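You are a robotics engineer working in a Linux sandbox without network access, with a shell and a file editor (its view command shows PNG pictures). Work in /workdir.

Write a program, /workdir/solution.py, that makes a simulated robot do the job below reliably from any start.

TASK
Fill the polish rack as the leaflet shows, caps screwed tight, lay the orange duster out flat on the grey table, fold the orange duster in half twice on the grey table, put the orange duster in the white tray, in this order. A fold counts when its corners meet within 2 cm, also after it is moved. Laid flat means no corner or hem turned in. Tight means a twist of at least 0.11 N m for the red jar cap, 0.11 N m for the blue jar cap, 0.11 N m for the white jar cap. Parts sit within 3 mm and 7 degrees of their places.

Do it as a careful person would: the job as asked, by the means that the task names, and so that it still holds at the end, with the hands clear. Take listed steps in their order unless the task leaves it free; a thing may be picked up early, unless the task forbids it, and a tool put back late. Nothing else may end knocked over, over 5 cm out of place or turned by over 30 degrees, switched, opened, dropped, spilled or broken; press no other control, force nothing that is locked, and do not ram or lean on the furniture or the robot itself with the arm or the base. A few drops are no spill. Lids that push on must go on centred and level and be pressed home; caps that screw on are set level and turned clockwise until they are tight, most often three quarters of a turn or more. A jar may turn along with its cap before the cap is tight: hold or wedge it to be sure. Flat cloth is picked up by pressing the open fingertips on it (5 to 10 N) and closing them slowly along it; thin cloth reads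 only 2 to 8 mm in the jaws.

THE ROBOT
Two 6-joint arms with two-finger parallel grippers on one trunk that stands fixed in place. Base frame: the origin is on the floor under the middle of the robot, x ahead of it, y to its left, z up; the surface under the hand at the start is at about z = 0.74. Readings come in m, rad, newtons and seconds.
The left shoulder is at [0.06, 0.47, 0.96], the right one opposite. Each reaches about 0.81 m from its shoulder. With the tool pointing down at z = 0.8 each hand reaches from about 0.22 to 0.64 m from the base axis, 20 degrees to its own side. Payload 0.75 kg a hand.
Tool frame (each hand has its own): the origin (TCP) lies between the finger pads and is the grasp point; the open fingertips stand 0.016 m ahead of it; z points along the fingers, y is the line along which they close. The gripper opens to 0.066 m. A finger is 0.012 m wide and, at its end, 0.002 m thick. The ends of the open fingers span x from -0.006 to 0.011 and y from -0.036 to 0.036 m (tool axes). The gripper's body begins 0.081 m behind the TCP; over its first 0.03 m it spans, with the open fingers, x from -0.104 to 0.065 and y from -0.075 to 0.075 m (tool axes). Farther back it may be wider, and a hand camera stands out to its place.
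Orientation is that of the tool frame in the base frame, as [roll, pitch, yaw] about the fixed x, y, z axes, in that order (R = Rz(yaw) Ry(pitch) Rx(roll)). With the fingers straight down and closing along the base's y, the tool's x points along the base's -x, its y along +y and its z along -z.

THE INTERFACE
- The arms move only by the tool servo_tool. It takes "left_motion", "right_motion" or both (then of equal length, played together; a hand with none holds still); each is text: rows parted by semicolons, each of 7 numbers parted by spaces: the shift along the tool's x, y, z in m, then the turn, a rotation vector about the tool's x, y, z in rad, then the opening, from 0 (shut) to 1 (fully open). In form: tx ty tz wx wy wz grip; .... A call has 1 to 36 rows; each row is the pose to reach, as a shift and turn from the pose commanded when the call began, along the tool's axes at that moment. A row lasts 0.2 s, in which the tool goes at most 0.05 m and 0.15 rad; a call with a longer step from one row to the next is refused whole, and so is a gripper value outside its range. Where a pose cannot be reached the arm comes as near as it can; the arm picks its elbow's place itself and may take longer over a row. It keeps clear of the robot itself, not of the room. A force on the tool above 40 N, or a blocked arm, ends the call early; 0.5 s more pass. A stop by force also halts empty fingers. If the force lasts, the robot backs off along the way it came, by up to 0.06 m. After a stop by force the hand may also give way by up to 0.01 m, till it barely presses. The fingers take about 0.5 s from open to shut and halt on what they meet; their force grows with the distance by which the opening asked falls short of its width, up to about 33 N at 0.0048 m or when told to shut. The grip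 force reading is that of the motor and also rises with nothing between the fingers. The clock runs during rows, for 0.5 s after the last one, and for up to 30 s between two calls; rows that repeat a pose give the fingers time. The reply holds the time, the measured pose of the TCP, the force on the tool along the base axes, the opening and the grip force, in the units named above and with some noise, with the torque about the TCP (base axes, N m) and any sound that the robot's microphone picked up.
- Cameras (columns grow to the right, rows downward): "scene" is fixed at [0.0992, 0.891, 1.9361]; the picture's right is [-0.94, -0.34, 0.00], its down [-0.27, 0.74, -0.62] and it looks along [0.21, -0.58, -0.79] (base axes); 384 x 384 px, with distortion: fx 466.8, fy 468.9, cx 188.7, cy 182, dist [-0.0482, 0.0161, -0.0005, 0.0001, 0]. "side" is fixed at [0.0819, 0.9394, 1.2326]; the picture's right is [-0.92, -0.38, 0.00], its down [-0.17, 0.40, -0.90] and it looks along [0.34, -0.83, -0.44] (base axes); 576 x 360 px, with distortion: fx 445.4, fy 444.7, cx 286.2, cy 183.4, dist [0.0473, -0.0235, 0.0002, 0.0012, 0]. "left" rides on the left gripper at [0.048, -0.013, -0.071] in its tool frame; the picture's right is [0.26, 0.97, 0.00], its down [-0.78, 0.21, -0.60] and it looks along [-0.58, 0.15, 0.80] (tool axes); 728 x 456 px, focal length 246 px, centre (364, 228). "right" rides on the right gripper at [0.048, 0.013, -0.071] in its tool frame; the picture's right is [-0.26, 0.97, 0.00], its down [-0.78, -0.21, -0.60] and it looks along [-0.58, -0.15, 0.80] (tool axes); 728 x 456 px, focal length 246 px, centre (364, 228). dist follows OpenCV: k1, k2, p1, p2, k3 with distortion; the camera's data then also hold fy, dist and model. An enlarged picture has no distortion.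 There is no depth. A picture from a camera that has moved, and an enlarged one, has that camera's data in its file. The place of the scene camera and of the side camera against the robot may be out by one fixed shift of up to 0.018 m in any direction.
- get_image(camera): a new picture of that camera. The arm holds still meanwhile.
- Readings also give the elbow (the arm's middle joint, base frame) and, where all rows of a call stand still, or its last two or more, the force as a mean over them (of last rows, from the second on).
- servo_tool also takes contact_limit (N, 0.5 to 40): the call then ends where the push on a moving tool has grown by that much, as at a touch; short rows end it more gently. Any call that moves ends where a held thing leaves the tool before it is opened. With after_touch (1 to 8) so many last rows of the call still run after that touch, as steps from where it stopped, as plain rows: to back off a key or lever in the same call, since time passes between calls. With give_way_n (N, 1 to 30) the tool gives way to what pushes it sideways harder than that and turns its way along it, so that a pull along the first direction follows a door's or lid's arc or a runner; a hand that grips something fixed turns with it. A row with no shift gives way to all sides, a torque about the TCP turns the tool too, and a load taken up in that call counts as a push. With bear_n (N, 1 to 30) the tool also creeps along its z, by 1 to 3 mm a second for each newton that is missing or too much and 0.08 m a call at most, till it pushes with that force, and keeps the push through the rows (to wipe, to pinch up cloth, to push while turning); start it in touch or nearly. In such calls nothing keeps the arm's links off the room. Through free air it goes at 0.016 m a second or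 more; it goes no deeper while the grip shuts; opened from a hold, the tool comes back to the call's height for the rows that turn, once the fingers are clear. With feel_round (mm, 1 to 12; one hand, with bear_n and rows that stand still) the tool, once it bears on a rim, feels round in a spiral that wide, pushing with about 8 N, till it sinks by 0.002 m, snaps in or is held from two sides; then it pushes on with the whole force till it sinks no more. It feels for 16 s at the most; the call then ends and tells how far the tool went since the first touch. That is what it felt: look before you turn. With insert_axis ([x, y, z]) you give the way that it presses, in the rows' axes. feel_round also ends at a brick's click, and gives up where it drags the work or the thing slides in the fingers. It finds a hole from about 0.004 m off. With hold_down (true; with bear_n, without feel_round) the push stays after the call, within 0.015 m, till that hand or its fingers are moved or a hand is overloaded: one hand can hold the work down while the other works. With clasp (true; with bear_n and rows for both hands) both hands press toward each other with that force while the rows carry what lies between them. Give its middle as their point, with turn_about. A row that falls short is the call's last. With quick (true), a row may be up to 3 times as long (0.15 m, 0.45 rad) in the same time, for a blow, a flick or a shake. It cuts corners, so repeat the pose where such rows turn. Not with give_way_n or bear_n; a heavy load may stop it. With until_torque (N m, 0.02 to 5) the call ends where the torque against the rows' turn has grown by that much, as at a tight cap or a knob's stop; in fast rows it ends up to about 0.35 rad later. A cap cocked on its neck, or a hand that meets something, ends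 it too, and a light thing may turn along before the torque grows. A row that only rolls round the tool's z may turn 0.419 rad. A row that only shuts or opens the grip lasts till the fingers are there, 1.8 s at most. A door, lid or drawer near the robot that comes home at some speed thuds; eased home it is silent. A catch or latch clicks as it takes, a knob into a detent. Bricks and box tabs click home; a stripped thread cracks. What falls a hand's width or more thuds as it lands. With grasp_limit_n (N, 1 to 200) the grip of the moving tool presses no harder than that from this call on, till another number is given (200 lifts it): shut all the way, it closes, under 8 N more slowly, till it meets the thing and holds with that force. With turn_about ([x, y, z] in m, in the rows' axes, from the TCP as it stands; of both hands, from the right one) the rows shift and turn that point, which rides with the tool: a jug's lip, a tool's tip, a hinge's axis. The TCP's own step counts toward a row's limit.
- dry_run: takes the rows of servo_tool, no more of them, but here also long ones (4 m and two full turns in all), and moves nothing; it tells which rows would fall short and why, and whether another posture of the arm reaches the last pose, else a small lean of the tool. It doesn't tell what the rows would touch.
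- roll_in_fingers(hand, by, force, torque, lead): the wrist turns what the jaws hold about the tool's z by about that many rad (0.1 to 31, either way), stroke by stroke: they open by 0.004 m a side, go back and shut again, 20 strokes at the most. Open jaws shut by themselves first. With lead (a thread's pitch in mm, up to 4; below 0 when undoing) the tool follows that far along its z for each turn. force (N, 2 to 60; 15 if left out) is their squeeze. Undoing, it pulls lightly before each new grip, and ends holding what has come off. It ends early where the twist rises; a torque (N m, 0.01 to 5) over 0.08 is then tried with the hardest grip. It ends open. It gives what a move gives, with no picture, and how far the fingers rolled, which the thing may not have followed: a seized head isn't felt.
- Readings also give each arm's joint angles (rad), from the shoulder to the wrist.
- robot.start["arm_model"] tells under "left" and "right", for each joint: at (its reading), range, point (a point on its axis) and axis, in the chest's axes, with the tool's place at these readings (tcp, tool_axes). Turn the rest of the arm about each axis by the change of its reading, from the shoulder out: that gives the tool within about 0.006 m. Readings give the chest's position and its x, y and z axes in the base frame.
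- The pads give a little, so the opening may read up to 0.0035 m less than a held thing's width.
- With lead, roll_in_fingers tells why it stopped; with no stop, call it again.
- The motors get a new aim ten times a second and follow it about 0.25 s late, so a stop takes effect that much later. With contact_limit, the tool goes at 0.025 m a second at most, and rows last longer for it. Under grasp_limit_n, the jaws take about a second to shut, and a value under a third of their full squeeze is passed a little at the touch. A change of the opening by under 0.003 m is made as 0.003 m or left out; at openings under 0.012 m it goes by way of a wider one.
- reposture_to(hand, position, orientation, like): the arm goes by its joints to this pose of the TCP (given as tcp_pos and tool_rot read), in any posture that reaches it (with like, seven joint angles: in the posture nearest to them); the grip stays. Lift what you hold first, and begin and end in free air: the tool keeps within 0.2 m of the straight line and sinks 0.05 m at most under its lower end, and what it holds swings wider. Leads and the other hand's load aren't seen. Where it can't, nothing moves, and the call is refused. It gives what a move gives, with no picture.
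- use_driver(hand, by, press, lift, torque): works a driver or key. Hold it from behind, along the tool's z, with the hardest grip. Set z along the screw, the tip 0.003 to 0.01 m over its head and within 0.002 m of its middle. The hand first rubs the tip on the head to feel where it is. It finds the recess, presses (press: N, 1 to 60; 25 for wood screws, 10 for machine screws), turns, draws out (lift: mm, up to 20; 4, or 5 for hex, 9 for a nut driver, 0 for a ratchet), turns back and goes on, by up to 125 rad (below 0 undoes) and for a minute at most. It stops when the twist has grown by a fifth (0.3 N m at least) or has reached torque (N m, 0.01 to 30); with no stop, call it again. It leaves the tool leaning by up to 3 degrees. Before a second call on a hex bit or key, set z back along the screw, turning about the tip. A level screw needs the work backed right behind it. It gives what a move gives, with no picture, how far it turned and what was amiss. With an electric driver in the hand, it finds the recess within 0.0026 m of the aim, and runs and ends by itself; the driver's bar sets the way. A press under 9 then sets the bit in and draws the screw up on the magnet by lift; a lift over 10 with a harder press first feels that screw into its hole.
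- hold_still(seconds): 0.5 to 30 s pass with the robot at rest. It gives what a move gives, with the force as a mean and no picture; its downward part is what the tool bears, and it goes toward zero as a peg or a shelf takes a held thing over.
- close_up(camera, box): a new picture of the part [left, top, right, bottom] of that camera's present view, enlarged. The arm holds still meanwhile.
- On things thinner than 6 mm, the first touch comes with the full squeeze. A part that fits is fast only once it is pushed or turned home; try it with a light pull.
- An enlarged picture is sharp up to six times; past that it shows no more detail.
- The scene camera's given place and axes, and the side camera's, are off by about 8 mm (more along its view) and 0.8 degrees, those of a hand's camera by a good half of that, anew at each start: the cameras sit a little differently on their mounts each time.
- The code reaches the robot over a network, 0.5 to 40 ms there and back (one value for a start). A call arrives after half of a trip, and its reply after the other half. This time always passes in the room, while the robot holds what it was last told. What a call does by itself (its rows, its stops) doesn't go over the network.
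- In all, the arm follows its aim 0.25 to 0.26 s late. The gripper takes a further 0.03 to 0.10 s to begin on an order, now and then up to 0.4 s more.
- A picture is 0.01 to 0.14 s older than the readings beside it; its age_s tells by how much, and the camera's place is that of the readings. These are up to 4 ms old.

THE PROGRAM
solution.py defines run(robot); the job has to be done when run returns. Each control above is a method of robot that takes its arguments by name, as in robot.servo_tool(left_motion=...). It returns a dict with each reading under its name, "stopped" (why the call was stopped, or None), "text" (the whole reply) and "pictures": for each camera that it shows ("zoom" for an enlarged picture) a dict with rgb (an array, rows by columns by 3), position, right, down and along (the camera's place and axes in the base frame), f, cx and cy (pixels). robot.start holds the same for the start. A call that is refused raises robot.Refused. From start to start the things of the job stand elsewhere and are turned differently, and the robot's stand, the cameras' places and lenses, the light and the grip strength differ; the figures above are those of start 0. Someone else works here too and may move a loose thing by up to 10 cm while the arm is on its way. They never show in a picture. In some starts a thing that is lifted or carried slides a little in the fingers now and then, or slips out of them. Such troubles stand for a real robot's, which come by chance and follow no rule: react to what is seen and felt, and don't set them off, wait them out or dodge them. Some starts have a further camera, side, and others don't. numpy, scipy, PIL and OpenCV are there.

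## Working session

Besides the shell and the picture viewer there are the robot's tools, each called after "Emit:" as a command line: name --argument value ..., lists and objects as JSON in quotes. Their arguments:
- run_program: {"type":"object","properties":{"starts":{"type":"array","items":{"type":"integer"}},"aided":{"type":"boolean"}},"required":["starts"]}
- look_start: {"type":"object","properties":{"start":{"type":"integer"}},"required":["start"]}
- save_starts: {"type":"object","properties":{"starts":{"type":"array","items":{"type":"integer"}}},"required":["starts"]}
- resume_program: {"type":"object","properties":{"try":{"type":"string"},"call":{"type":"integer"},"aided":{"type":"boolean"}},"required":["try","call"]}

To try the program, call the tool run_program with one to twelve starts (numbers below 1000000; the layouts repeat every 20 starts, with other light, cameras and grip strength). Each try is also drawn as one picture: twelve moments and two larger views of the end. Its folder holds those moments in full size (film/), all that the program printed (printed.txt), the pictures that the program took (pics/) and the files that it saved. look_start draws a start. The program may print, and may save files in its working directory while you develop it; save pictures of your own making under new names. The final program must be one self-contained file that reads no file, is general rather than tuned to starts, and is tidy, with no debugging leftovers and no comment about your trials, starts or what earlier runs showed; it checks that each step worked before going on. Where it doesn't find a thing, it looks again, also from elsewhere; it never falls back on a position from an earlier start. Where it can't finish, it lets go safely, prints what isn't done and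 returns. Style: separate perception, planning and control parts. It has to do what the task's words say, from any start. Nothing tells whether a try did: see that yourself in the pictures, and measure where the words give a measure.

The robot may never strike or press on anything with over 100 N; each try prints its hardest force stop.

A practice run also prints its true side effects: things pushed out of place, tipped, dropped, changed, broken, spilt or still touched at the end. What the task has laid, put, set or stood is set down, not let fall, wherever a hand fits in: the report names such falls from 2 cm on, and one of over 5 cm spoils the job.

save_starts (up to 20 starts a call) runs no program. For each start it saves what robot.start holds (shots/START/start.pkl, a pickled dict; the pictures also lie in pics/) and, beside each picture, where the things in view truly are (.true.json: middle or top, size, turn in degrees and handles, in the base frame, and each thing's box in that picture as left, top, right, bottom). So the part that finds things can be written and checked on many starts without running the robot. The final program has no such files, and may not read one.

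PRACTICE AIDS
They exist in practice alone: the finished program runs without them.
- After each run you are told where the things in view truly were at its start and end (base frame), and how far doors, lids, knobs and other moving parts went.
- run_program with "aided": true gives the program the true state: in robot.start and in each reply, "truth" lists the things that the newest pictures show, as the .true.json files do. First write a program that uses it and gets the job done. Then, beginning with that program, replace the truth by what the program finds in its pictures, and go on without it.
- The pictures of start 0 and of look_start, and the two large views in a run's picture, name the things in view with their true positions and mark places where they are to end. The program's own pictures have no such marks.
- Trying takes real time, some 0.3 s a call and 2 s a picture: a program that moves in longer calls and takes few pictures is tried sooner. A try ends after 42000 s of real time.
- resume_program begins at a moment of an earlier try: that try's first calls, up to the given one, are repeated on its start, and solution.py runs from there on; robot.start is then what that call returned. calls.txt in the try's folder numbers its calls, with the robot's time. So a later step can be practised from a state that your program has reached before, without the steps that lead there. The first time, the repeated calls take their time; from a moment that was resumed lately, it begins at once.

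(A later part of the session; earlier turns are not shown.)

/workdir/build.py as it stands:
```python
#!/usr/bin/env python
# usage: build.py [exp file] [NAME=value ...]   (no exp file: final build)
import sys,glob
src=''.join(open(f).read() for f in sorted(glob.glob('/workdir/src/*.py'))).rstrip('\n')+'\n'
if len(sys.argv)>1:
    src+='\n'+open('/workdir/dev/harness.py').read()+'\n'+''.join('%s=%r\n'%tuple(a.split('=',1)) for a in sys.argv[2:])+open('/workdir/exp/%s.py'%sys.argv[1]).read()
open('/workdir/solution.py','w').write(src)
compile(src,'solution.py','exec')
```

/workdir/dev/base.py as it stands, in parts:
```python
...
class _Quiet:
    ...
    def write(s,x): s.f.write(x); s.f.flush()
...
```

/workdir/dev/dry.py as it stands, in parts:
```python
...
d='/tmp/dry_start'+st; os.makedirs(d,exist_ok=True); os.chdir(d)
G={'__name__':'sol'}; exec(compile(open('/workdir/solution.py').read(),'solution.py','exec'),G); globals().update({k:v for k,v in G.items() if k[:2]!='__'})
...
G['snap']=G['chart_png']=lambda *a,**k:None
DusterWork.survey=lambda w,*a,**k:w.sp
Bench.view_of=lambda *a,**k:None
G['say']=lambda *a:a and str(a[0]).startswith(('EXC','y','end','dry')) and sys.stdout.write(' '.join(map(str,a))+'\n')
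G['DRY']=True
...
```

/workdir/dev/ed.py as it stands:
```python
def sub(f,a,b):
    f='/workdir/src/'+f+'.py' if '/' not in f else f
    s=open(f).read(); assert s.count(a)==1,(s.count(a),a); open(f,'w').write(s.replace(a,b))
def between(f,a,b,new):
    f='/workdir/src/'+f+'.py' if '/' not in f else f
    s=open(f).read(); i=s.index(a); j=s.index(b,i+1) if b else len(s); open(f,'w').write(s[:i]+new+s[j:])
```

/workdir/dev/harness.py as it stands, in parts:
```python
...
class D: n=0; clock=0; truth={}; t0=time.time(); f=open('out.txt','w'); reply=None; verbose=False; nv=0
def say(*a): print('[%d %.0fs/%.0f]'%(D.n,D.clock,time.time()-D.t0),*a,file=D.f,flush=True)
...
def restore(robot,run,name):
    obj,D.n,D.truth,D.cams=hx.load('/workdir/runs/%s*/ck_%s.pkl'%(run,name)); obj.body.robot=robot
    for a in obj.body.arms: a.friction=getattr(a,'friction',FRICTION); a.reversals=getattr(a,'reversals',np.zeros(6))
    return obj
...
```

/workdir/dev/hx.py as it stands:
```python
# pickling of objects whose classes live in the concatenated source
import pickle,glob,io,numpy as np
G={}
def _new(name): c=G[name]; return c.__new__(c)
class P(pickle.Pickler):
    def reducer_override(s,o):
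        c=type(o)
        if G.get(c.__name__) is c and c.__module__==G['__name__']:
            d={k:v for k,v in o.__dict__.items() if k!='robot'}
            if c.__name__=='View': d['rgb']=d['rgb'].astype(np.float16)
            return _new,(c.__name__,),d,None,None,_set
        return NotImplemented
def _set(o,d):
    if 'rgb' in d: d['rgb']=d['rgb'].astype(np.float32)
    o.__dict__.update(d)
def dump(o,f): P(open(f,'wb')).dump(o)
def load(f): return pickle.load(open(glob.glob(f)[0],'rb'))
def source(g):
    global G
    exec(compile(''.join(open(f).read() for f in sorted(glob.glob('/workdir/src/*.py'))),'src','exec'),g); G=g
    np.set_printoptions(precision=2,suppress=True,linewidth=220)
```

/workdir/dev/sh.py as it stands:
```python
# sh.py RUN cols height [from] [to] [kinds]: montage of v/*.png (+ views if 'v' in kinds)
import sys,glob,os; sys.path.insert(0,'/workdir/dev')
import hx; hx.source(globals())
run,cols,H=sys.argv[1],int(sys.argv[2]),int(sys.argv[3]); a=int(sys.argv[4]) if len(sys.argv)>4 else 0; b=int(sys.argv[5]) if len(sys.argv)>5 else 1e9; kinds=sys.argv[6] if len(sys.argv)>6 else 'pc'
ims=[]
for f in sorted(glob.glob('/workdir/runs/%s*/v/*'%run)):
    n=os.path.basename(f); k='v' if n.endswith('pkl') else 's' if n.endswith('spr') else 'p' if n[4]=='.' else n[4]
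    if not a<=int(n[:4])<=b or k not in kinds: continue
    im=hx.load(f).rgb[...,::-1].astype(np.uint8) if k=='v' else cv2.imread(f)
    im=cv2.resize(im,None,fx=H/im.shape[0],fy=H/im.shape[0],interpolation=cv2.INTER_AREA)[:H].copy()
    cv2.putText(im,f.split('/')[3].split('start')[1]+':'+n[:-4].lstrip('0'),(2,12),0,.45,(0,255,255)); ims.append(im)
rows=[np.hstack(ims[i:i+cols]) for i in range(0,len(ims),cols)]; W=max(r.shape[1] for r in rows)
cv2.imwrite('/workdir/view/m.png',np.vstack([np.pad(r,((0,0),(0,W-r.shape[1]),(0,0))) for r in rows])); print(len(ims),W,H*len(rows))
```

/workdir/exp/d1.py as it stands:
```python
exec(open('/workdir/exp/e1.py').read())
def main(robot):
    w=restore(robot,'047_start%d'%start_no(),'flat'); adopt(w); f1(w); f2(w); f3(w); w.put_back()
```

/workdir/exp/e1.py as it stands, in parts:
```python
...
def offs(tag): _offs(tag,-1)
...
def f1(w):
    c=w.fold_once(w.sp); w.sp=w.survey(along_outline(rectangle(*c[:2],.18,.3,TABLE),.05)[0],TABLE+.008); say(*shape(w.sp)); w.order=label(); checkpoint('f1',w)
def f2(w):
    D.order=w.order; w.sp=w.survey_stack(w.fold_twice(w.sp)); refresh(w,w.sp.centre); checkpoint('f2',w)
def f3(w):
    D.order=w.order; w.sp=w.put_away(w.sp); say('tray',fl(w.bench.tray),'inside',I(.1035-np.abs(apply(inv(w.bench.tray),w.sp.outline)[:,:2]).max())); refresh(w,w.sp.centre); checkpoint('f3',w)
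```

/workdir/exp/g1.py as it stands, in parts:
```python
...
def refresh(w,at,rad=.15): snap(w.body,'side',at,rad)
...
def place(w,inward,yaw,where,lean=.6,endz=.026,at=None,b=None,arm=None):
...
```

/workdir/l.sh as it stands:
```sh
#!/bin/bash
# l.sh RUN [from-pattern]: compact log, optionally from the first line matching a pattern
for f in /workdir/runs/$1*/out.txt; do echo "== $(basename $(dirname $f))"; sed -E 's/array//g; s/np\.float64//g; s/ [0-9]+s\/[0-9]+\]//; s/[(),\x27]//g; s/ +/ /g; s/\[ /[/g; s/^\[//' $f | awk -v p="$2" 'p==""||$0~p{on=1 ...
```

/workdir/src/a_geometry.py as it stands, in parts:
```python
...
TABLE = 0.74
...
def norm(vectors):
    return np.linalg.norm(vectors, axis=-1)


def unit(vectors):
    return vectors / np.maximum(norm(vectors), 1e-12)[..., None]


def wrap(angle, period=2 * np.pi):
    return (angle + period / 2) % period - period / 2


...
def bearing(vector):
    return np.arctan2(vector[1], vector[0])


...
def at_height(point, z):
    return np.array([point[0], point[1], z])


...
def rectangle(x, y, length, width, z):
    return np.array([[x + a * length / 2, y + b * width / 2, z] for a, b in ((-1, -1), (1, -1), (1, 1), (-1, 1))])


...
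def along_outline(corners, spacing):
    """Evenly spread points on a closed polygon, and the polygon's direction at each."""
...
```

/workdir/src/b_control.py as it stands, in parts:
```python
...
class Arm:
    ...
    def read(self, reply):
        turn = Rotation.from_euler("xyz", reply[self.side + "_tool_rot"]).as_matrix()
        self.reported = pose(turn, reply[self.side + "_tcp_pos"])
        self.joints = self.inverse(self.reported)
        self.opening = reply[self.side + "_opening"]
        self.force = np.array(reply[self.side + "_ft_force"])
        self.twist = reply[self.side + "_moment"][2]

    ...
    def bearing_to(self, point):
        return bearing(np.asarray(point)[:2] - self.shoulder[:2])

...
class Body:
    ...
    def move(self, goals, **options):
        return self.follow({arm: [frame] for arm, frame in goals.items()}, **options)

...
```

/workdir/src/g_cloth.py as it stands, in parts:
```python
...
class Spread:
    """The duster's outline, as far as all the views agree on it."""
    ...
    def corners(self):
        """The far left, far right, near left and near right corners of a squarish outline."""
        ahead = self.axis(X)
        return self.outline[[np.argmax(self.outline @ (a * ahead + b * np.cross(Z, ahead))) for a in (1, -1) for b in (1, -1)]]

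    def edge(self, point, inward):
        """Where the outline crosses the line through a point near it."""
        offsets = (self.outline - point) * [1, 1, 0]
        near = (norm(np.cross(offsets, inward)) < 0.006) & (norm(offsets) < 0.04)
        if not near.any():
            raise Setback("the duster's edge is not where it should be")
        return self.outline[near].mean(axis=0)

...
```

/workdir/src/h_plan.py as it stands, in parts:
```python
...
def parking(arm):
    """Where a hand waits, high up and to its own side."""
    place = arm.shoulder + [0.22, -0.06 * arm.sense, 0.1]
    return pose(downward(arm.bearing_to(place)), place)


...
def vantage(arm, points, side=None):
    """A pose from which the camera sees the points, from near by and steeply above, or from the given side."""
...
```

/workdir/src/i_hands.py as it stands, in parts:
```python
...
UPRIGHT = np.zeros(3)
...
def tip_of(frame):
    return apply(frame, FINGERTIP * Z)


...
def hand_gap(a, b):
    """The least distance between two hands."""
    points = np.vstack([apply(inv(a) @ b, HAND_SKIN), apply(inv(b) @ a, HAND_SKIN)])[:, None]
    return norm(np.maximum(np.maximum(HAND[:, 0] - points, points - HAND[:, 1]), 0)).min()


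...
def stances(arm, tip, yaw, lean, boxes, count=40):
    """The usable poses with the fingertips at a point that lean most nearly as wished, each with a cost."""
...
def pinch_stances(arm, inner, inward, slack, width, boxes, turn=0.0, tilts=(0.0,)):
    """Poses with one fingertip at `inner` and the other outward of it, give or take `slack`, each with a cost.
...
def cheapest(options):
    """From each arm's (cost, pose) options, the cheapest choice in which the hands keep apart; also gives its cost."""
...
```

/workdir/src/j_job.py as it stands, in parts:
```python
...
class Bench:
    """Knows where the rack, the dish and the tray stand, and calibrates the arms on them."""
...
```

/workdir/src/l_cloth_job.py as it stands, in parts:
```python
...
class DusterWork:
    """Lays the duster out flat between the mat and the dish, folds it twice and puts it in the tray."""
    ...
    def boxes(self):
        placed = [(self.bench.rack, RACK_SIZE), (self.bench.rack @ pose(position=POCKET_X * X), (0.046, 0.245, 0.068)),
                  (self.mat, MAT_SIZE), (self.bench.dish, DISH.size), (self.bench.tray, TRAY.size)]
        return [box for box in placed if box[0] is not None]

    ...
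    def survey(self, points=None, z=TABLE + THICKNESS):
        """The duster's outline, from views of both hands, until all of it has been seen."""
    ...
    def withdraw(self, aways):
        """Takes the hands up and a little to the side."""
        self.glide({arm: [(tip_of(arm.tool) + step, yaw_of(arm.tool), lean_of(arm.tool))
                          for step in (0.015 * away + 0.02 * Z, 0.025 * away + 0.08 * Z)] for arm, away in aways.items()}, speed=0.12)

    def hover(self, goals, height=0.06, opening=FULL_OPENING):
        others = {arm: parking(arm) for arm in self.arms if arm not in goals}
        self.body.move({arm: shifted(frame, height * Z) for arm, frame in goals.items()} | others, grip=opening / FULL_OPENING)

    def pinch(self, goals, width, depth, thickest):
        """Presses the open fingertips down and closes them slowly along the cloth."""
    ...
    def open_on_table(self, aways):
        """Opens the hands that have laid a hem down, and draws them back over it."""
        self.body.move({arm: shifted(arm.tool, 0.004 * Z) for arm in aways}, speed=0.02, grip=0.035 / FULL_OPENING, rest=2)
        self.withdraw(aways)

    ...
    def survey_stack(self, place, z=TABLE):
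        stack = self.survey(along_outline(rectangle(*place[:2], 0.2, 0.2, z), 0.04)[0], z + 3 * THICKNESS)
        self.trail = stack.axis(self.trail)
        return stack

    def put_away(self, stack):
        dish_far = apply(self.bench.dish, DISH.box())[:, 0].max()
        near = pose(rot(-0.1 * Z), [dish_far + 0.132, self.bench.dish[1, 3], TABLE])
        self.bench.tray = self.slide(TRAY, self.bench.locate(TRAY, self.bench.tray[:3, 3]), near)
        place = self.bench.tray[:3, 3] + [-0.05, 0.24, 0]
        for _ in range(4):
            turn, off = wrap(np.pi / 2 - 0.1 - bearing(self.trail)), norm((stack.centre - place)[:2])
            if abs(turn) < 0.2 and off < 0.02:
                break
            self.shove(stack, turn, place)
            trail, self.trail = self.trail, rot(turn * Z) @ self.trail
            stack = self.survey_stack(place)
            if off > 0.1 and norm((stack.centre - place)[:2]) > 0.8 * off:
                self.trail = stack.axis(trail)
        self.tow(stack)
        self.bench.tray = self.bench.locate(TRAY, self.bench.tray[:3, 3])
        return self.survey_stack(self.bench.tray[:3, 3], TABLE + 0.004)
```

```bash
cd /workdir && python - <<'E'
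s=open('/workdir/dev/dry.py').read()
s=s.replace("DusterWork.survey=lambda w,*a,**k:w.sp","""def fake(w,points=None,z=TABLE):
    c=np.mean(points,0); e=np.ptp(points,axis=0); sp=Spread.__new__(Spread); d=(.14,.14) if abs(e[0]-e[1])<.02 else (.137,.27)
    sp.outline=G['evenly_spaced'](np.vstack([along_outline(rectangle(*c[:2],*d,z),.002)[0]])); sp.centre=at_height(c,z); sp.area=d[0]*d[1]; sp.unseen=np.zeros((0,3)); D.views=[]; return sp
DusterWork.survey=fake
def flc(w,e): w.body.move({w.left:vantage(w.left,e+rectangle(-0.06,-0.02,0.2,0.14,0),Y)}); sys.stdout.write('gap %.3f\\n'%hand_gap(w.left.tool,w.right.tool)); return e,Y
DusterWork.far_left_corner=flc
_slide=DusterWork.slide
def slide(w,p,f,g): D.goal=g; r=_slide(w,p,f,g); D.goal=None; return r
DusterWork.slide=slide; D.goal=None
Bench.locate=lambda b,p,place: D.goal if D.goal is not None else getattr(b,p.name)""")
s=s.replace("('EXC','y','end','dry')","('EXC','y','end','dry','pinch','slide')")
open('/workdir/dev/dry.py','w').write(s)
E
for s in 431 432 433 434 435; do echo == $s; python dev/dry.py $s 2>&1 | sed "s/[()',]//g" | cut -c1-170; done
```

```text
== 431
pinch [y-96 l12>-96 5.0 y84 l17>84 5.0]
end [y-90 l25>-30 16 5.0 y90 l19>65 16 5.0]
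pinch [y-0 l23>90 5.0]
gap 0.337
end [y-0 l21>-78 22 5.0]
slide tray [ 685.8 -362.7] y-9 > [ 662.8 -353.7] y-6 = [ 662.8 -353.7] y-6
EXC Setbackthe right hand cannot pinch at [ 0.6 -0.1  0.8] [main 2203 f3 30 put_away 2121 tow 2087 pinch_stances 1351]
== 432
pinch [y-92 l12>-92 5.0 y88 l17>88 5.0]
end [y-90 l28>-38 16 5.0 y90 l18>45 16 5.0]
pinch [y-0 l23>90 5.0]
gap 0.330
end [y-0 l30>-81 22 5.0]
slide tray [ 626.3 -447.1] y-9 > [ 621.8 -426. ] y-6 = [ 621.8 -426. ] y-6
pinch [y-0 l29>90 5.0]
end [y-6 l41>78 30 5.0]
slide tray [ 621.8 -426. ] y-6 > [ 626.3 -447.1] y-9 = [ 626.3 -447.1] y-9
slide dish [ 379.3 -426. ] y-3 > [ 379.3 -426. ] y-3 = [ 379.3 -426. ] y-3
== 433
pinch [y-94 l12>-94 5.0 y86 l17>86 5.0]
end [y-90 l35>-29 16 5.0 y90 l33>22 16 5.0]
pinch [y-0 l23>90 5.0]
gap 0.326
end [y-0 l27>-70 22 5.0]
slide tray [ 697.6 -362.9] y-5 > [ 703.4 -363.9] y-6 = [ 697.6 -362.9] y-5
EXC Setbackthe right hand cannot pinch at [ 0.7 -0.1  0.8] [main 2203 f3 30 put_away 2121 tow 2087 pinch_stances 1351]
== 434
pinch [y-91 l12>-91 5.0 y89 l17>89 5.0]
end [y-90 l21>-54 16 5.0 y90 l23>20 16 5.0]
pinch [y-0 l13>63 5.0]
gap 0.316
end [y0 l26>-80 22 5.0]
slide tray [ 657.6 -433.9] y9 > [ 649.9 -371.3] y-6 = [ 649.9 -371.3] y-6
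pinch [y-0 l29>90 5.0]
end [y-6 l40>84 30 5.0]
slide tray [ 649.9 -371.3] y-6 > [ 657.6 -433.9] y9 = [ 657.6 -433.9] y9
slide dish [ 406.  -371.3] y3 > [ 406.  -371.3] y3 = [ 406.  -371.3] y3
== 435
pinch [y-93 l17>-93 5.0 y87 l12>87 5.0]
end [y-90 l28>-38 16 5.0 y90 l18>45 16 5.0]
pinch [y-0 l23>90 5.0]
gap 0.341
end [y0 l30>-81 22 5.0]
slide tray [ 648. -430.] y-8 > [ 633.9 -413.5] y-6 = [ 633.9 -413.5] y-6
pinch [y-0 l29>90 5.0]
end [y-6 l40>84 30 5.0]
slide tray [ 633.9 -413.5] y-6 > [ 648. -430.] y-8 = [ 648. -430.] y-8
slide dish [ 387.8 -413.5] y-4 > [ 387.8 -413.5] y-4 = [ 387.8 -413.5] y-4
```

```bash
cd /workdir && python - <<'E'
exec(open('/workdir/dev/ed.py').read())
sub('src/l_cloth_job.py',"""        place = self.bench.tray[:3, 3] + [-0.05, 0.24, 0]
""","""        place = self.bench.tray[:3, 3] + [-0.04, 0.265, 0]
        place[0] = min(place[0], self.right.shoulder[0] + np.sqrt(0.645 ** 2 - (place[1] - self.right.shoulder[1]) ** 2))
""")
E
./build.py d1; for s in 431 432 433 434 435; do echo == $s; python dev/dry.py $s 2>&1 | sed "s/[()',]//g" | cut -c1-170 | grep -v "^slide\|^gap" | tail -n +5; done
```

```text
== 431
pinch [y0 l40>90 5.0]
end [y-6 l41>78 30 5.0]
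== 432
pinch [y-0 l40>82 5.0]
end [y-6 l41>78 30 5.0]
== 433
pinch [y0 l40>90 5.0]
end [y-5 l42>72 30 5.0]
== 434
pinch [y0 l40>90 5.0]
end [y-6 l40>84 30 5.0]
== 435
pinch [y0 l40>90 5.0]
end [y-6 l40>84 30 5.0]
```

Emit:
resume_program --try "047_start431" --call 150 --aided true

```text
start 431: the program ran to its end; ended at 627 s after 126 calls; force stops 0; side effects: none; picture: runs/071_start431/film.png
truly, at the start (base frame, m): coarse compound jar middle [0.485, 0.348, 0.773], turned -90.0 degrees; fine compound jar middle [0.485, 0.286, 0.773], turned -90.0 degrees; finish compound jar middle [0.356, 0.437, 0.77], turned 83.0 degrees; rough sanding block middle [0.45, 0.193, 0.774], turned -90.0 degrees; smooth sanding block middle [0.45, 0.239, 0.774], turned -90.0 degrees; red jar cap middle [0.415, 0.286, 0.753], turned 90.0 degrees; blue jar cap middle [0.415, 0.41, 0.753], turned 90.0 degrees; white jar cap middle [0.415, 0.348, 0.753], turned 90.0 degrees; orange duster middle [0.405, -0.29, 0.764], its own corners [[0.418, -0.272, 0.747], [0.478, -0.351, 0.75], [0.454, -0.255, 0.789], [0.313, -0.179, 0.782]], 32% lying open; grey table top [0.648, -0.005, 0.74], turned -90.0 degrees; linen tray top [0.695, -0.361, 0.744], turned -99.0 degrees; blue dish middle [0.432, -0.297, 0.755], turned -90.0 degrees; hard rubber board middle [0.51, 0.305, 0.743], turned -90.0 degrees; beech polish rack middle [0.58, 0.305, 0.759], turned -90.0 degrees; white tray middle [0.695, -0.361, 0.752], turned -99.0 degrees
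truly, at the end (base frame, m): coarse compound jar middle [0.485, 0.348, 0.773], turned -90.0 degrees; fine compound jar middle [0.485, 0.286, 0.773], turned -90.0 degrees; finish compound jar middle [0.356, 0.437, 0.77], turned 83.0 degrees; rough sanding block middle [0.45, 0.193, 0.774], turned -90.0 degrees; smooth sanding block middle [0.45, 0.239, 0.774], turned -90.0 degrees; red jar cap middle [0.415, 0.286, 0.753], turned 90.0 degrees; blue jar cap middle [0.415, 0.41, 0.753], turned 90.0 degrees; white jar cap middle [0.415, 0.348, 0.753], turned 90.0 degrees; orange duster middle [0.664, -0.369, 0.756], its own corners [[0.603, -0.296, 0.747], [0.604, -0.295, 0.752], [0.601, -0.303, 0.761], [0.624, -0.305, 0.771]], 27% lying open; grey table top [0.648, -0.005, 0.74], turned -90.0 degrees; linen tray top [0.689, -0.36, 0.744], turned -98.0 degrees; blue dish middle [0.433, -0.298, 0.755], turned -91.0 degrees; white tray middle [0.689, -0.36, 0.752], turned -98.0 degrees
```

```bash
cd /workdir && ./l.sh 071 && python dev/sh.py 071 5 240
```

```text
== 071_start431
156 pinch [y-96 l12>-96 3.9 y84 l17>84 3.9]
161 end [y-91 l25>-29 16 3.9 y90 l19>65 20 3.9]
163 fold_once FOLD1 top-bottom LR [[6 -3 2] [5 0 12]]
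167 survey 
167 spans [115 133 269 264 296 291] a0.496
167 checkpoint f1 at call 167
173 pinch [y-2 l23>88 7.4]
177 far_left_corner [26 3] 85.7
179 end [y-4 l22>-73 20 6.2]
186 survey 
186 OFFS stack out [-3 -2 -21] side [6 1 -4] z [0 3 14 24] MAX 32 22 top 0.783
186 survey_stack spans [120 132 135 128 182 182] a0.258 miss [2 -8] trail -5.8
187 checkpoint f2 at call 187
205 slide tray [686. -362.9] y-9 > [662.8 -353.7] y-6 = [662.6 -354.4] y-6
216 survey 
216 OFFS stack out [-4 -2 -21] side [4 -1 -6] z [0 3 14 24] MAX 32 22 top 0.77
216 survey_stack spans [137 130 128 132 190 183] a0.262 miss [-7 3] trail 81.7
223 pinch [y-8 l40>82 8.2]
225 end [y-6 l36>82 36 8.2]
238 survey 
238 OFFS stack out [-1 2 -21] side [2 -6 -6] z [4 9 18 28] MAX 33 23 top 0.776
238 survey_stack spans [140 128 126 131 189 183] a0.261 miss [-22 -13] trail 86.2
238 tray [662.7 -354.2] y-6 inside 10
239 checkpoint f3 at call 239
260 slide tray [666.5 -354.4] y-6 > [685.8 -362.7] y-9 = [679.8 -361.1] y-9
276 slide dish [424. -356.8] y-1 > [426. -298.8] y-1 = [425.7 -298.9] y-1
7 1638 480
```

View /workdir/view/m.png

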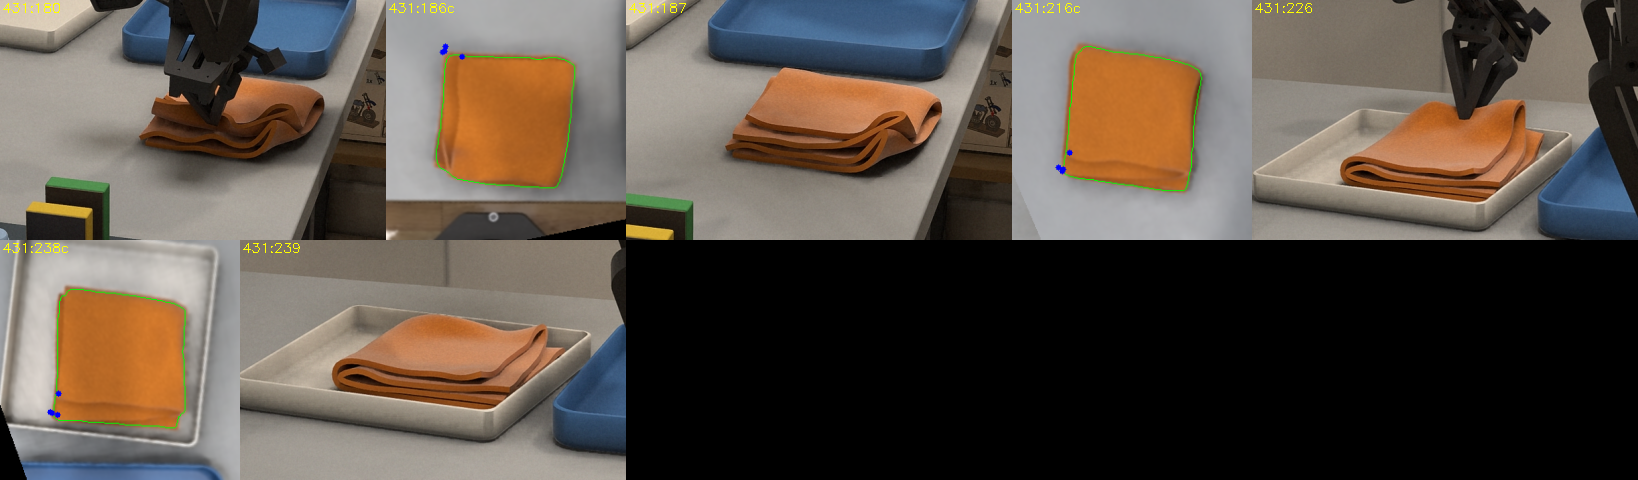

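```bash
cd /workdir
cat >> exp/e1.py <<'E'
def pairs(tag):
    C=C4()[D.order]; say(tag,'L',I(C[1]-C[0]),'R',I(C[2]-C[3]))
def nip(w,sp,arm,along,inner,width,tilt,close=0.,depth=.004,top=.008):
    FL,FR,NL,NR=sp.corners(); inward=unit(FR+NR-FL-NL); q=sp.edge(FL+along*np.cross(inward,Z),inward)
    G=cheapest({arm:pinch_stances(arm,at_height(q+inner*inward,TABLE),inward,0,width,w.boxes(),0,(tilt,tilt-.1))})[0]; w.hover(G)
    w.pinch(G,width,depth,.03); refresh(w,q+.02*Z,.1); w.open_on_table({arm:-inward}); w.body.move({arm:parking(arm)}); refresh(w,q+.02*Z,.1)
def pat(w,sp,arm,inset=.02):
    C=C4()[D.order].mean(0); cs=sp.corners(); q=cs[np.argmin(norm((cs-C)[:,:2]))]; r=unit((cs.mean(0)-q)*[1,1,0]); p=at_height(q+inset*r,TABLE+.005)
    G=cheapest({arm:stances(arm,p,arm.bearing_to(p)+wrap(bearing(r)+np.pi/2-arm.bearing_to(p),np.pi),UPRIGHT,w.boxes(),1)})[0]; w.hover(G,.05,.014)
    w.body.move(G,speed=.04,rest=3,pressing=True); say('pat z',I(tip_of(arm.tool)[2]-TABLE),arm.force); w.withdraw({arm:UPRIGHT}); refresh(w,p,.1)
E
cat > exp/d2.py <<'E'
exec(open('/workdir/exp/e1.py').read())
def main(robot):
    w=restore(robot,'071_start431','f1'); D.order=w.order; D.pics=0; pairs('before')
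    nip(w,w.sp,w.left,.025,.024,.034,.28); pairs('nipped')
    w.sp=w.survey(along_outline(rectangle(*w.sp.centre[:2],.18,.3,TABLE),.05)[0],TABLE+.008)
    f2(w); nip(w,w.sp,w.left,.025,.042,.052,.25); offs('nipped'); w.sp=w.survey_stack(w.sp.centre); pat(w,w.sp,w.right); offs('patted')
E
./build.py d2; python dev/dry.py 431 | grep EXC
```

```text
(no output)
```

Emit:
resume_program --try "071_start431" --call 167 --aided true

```text
start 431: the program ran to its end; ended at 528 s after 53 calls; force stops 0; side effects: wash tub was pushed out of place; picture: runs/072_start431/film.png
truly, at the start (base frame, m): coarse compound jar middle [0.485, 0.348, 0.773], turned -90.0 degrees; fine compound jar middle [0.485, 0.286, 0.773], turned -90.0 degrees; finish compound jar middle [0.356, 0.437, 0.77], turned 83.0 degrees; rough sanding block middle [0.45, 0.193, 0.774], turned -90.0 degrees; smooth sanding block middle [0.45, 0.239, 0.774], turned -90.0 degrees; red jar cap middle [0.415, 0.286, 0.753], turned 90.0 degrees; blue jar cap middle [0.415, 0.41, 0.753], turned 90.0 degrees; white jar cap middle [0.415, 0.348, 0.753], turned 90.0 degrees; orange duster middle [0.405, -0.29, 0.764], its own corners [[0.418, -0.272, 0.747], [0.478, -0.351, 0.75], [0.454, -0.255, 0.789], [0.313, -0.179, 0.782]], 32% lying open; grey table top [0.648, -0.005, 0.74], turned -90.0 degrees; linen tray top [0.695, -0.361, 0.744], turned -99.0 degrees; blue dish middle [0.432, -0.297, 0.755], turned -90.0 degrees; hard rubber board middle [0.51, 0.305, 0.743], turned -90.0 degrees; beech polish rack middle [0.58, 0.305, 0.759], turned -90.0 degrees; white tray middle [0.695, -0.361, 0.752], turned -99.0 degrees
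truly, at the end (base frame, m): coarse compound jar middle [0.485, 0.348, 0.773], turned -90.0 degrees; fine compound jar middle [0.485, 0.286, 0.773], turned -90.0 degrees; finish compound jar middle [0.356, 0.437, 0.77], turned 83.0 degrees; rough sanding block middle [0.45, 0.193, 0.774], turned -90.0 degrees; smooth sanding block middle [0.45, 0.239, 0.774], turned -90.0 degrees; red jar cap middle [0.415, 0.286, 0.753], turned 90.0 degrees; blue jar cap middle [0.415, 0.41, 0.753], turned 90.0 degrees; white jar cap middle [0.415, 0.348, 0.753], turned 90.0 degrees; orange duster middle [0.391, -0.086, 0.753], its own corners [[0.451, -0.03, 0.743], [0.463, -0.031, 0.746], [0.458, -0.017, 0.751], [0.455, -0.037, 0.765]], 27% lying open; grey table top [0.648, -0.005, 0.74], turned -90.0 degrees; linen tray top [0.695, -0.361, 0.744], turned -99.0 degrees; blue dish middle [0.431, -0.355, 0.755], turned -91.0 degrees; hard rubber board middle [0.51, 0.305, 0.743], turned -90.0 degrees; beech polish rack middle [0.58, 0.305, 0.759], turned -90.0 degrees; polish leaflet middle [0.875, -0.005, 0.873], turned -90.0 degrees; white tray middle [0.695, -0.361, 0.752], turned -99.0 degrees
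```

```bash
cd /workdir && ./l.sh 072 | grep -v "survey $" && python dev/sh.py 072 4 240
```

```text
== 072_start431
167 before L [6 -3 2] R [5 0 12]
172 pinch [y-2 l16>-92 5.5]
173 end [y-2 l17>-92 6 5.5]
177 nipped L [8 0 3] R [5 1 12]
187 pinch [y-2 l23>88 5.5]
191 far_left_corner [24 2] 83.7
194 end [y-6 l16>-85 27 4.3]
200 OFFS stack out [0 5 -16] side [8 1 -2] z [0 4 14 26] MAX 31 21 top 0.789
200 survey_stack spans [110 131 140 130 184 178] a0.254 miss [3 -4] trail -1.8
201 checkpoint f2 at call 201
206 pinch [y-6 l15>-74 11.7]
207 end [y-6 l17>-74 10 11.7]
211 OFFS nipped out [1 14 -6] side [12 5 3] z [0 3 9 23] MAX 25 20 top 0.788
215 OFFS stack out [1 14 -6] side [12 5 3] z [0 3 9 23] MAX 25 20 top 0.788
215 survey_stack spans [129 132 142 110 185 177] a0.256 miss [2 7] trail -2.7
218 pat z 10 [4.8 6.3 10.2]
220 OFFS patted out [0 13 -7] side [12 6 4] z [0 3 8 22] MAX 25 20 top 0.789
8 1398 480
```

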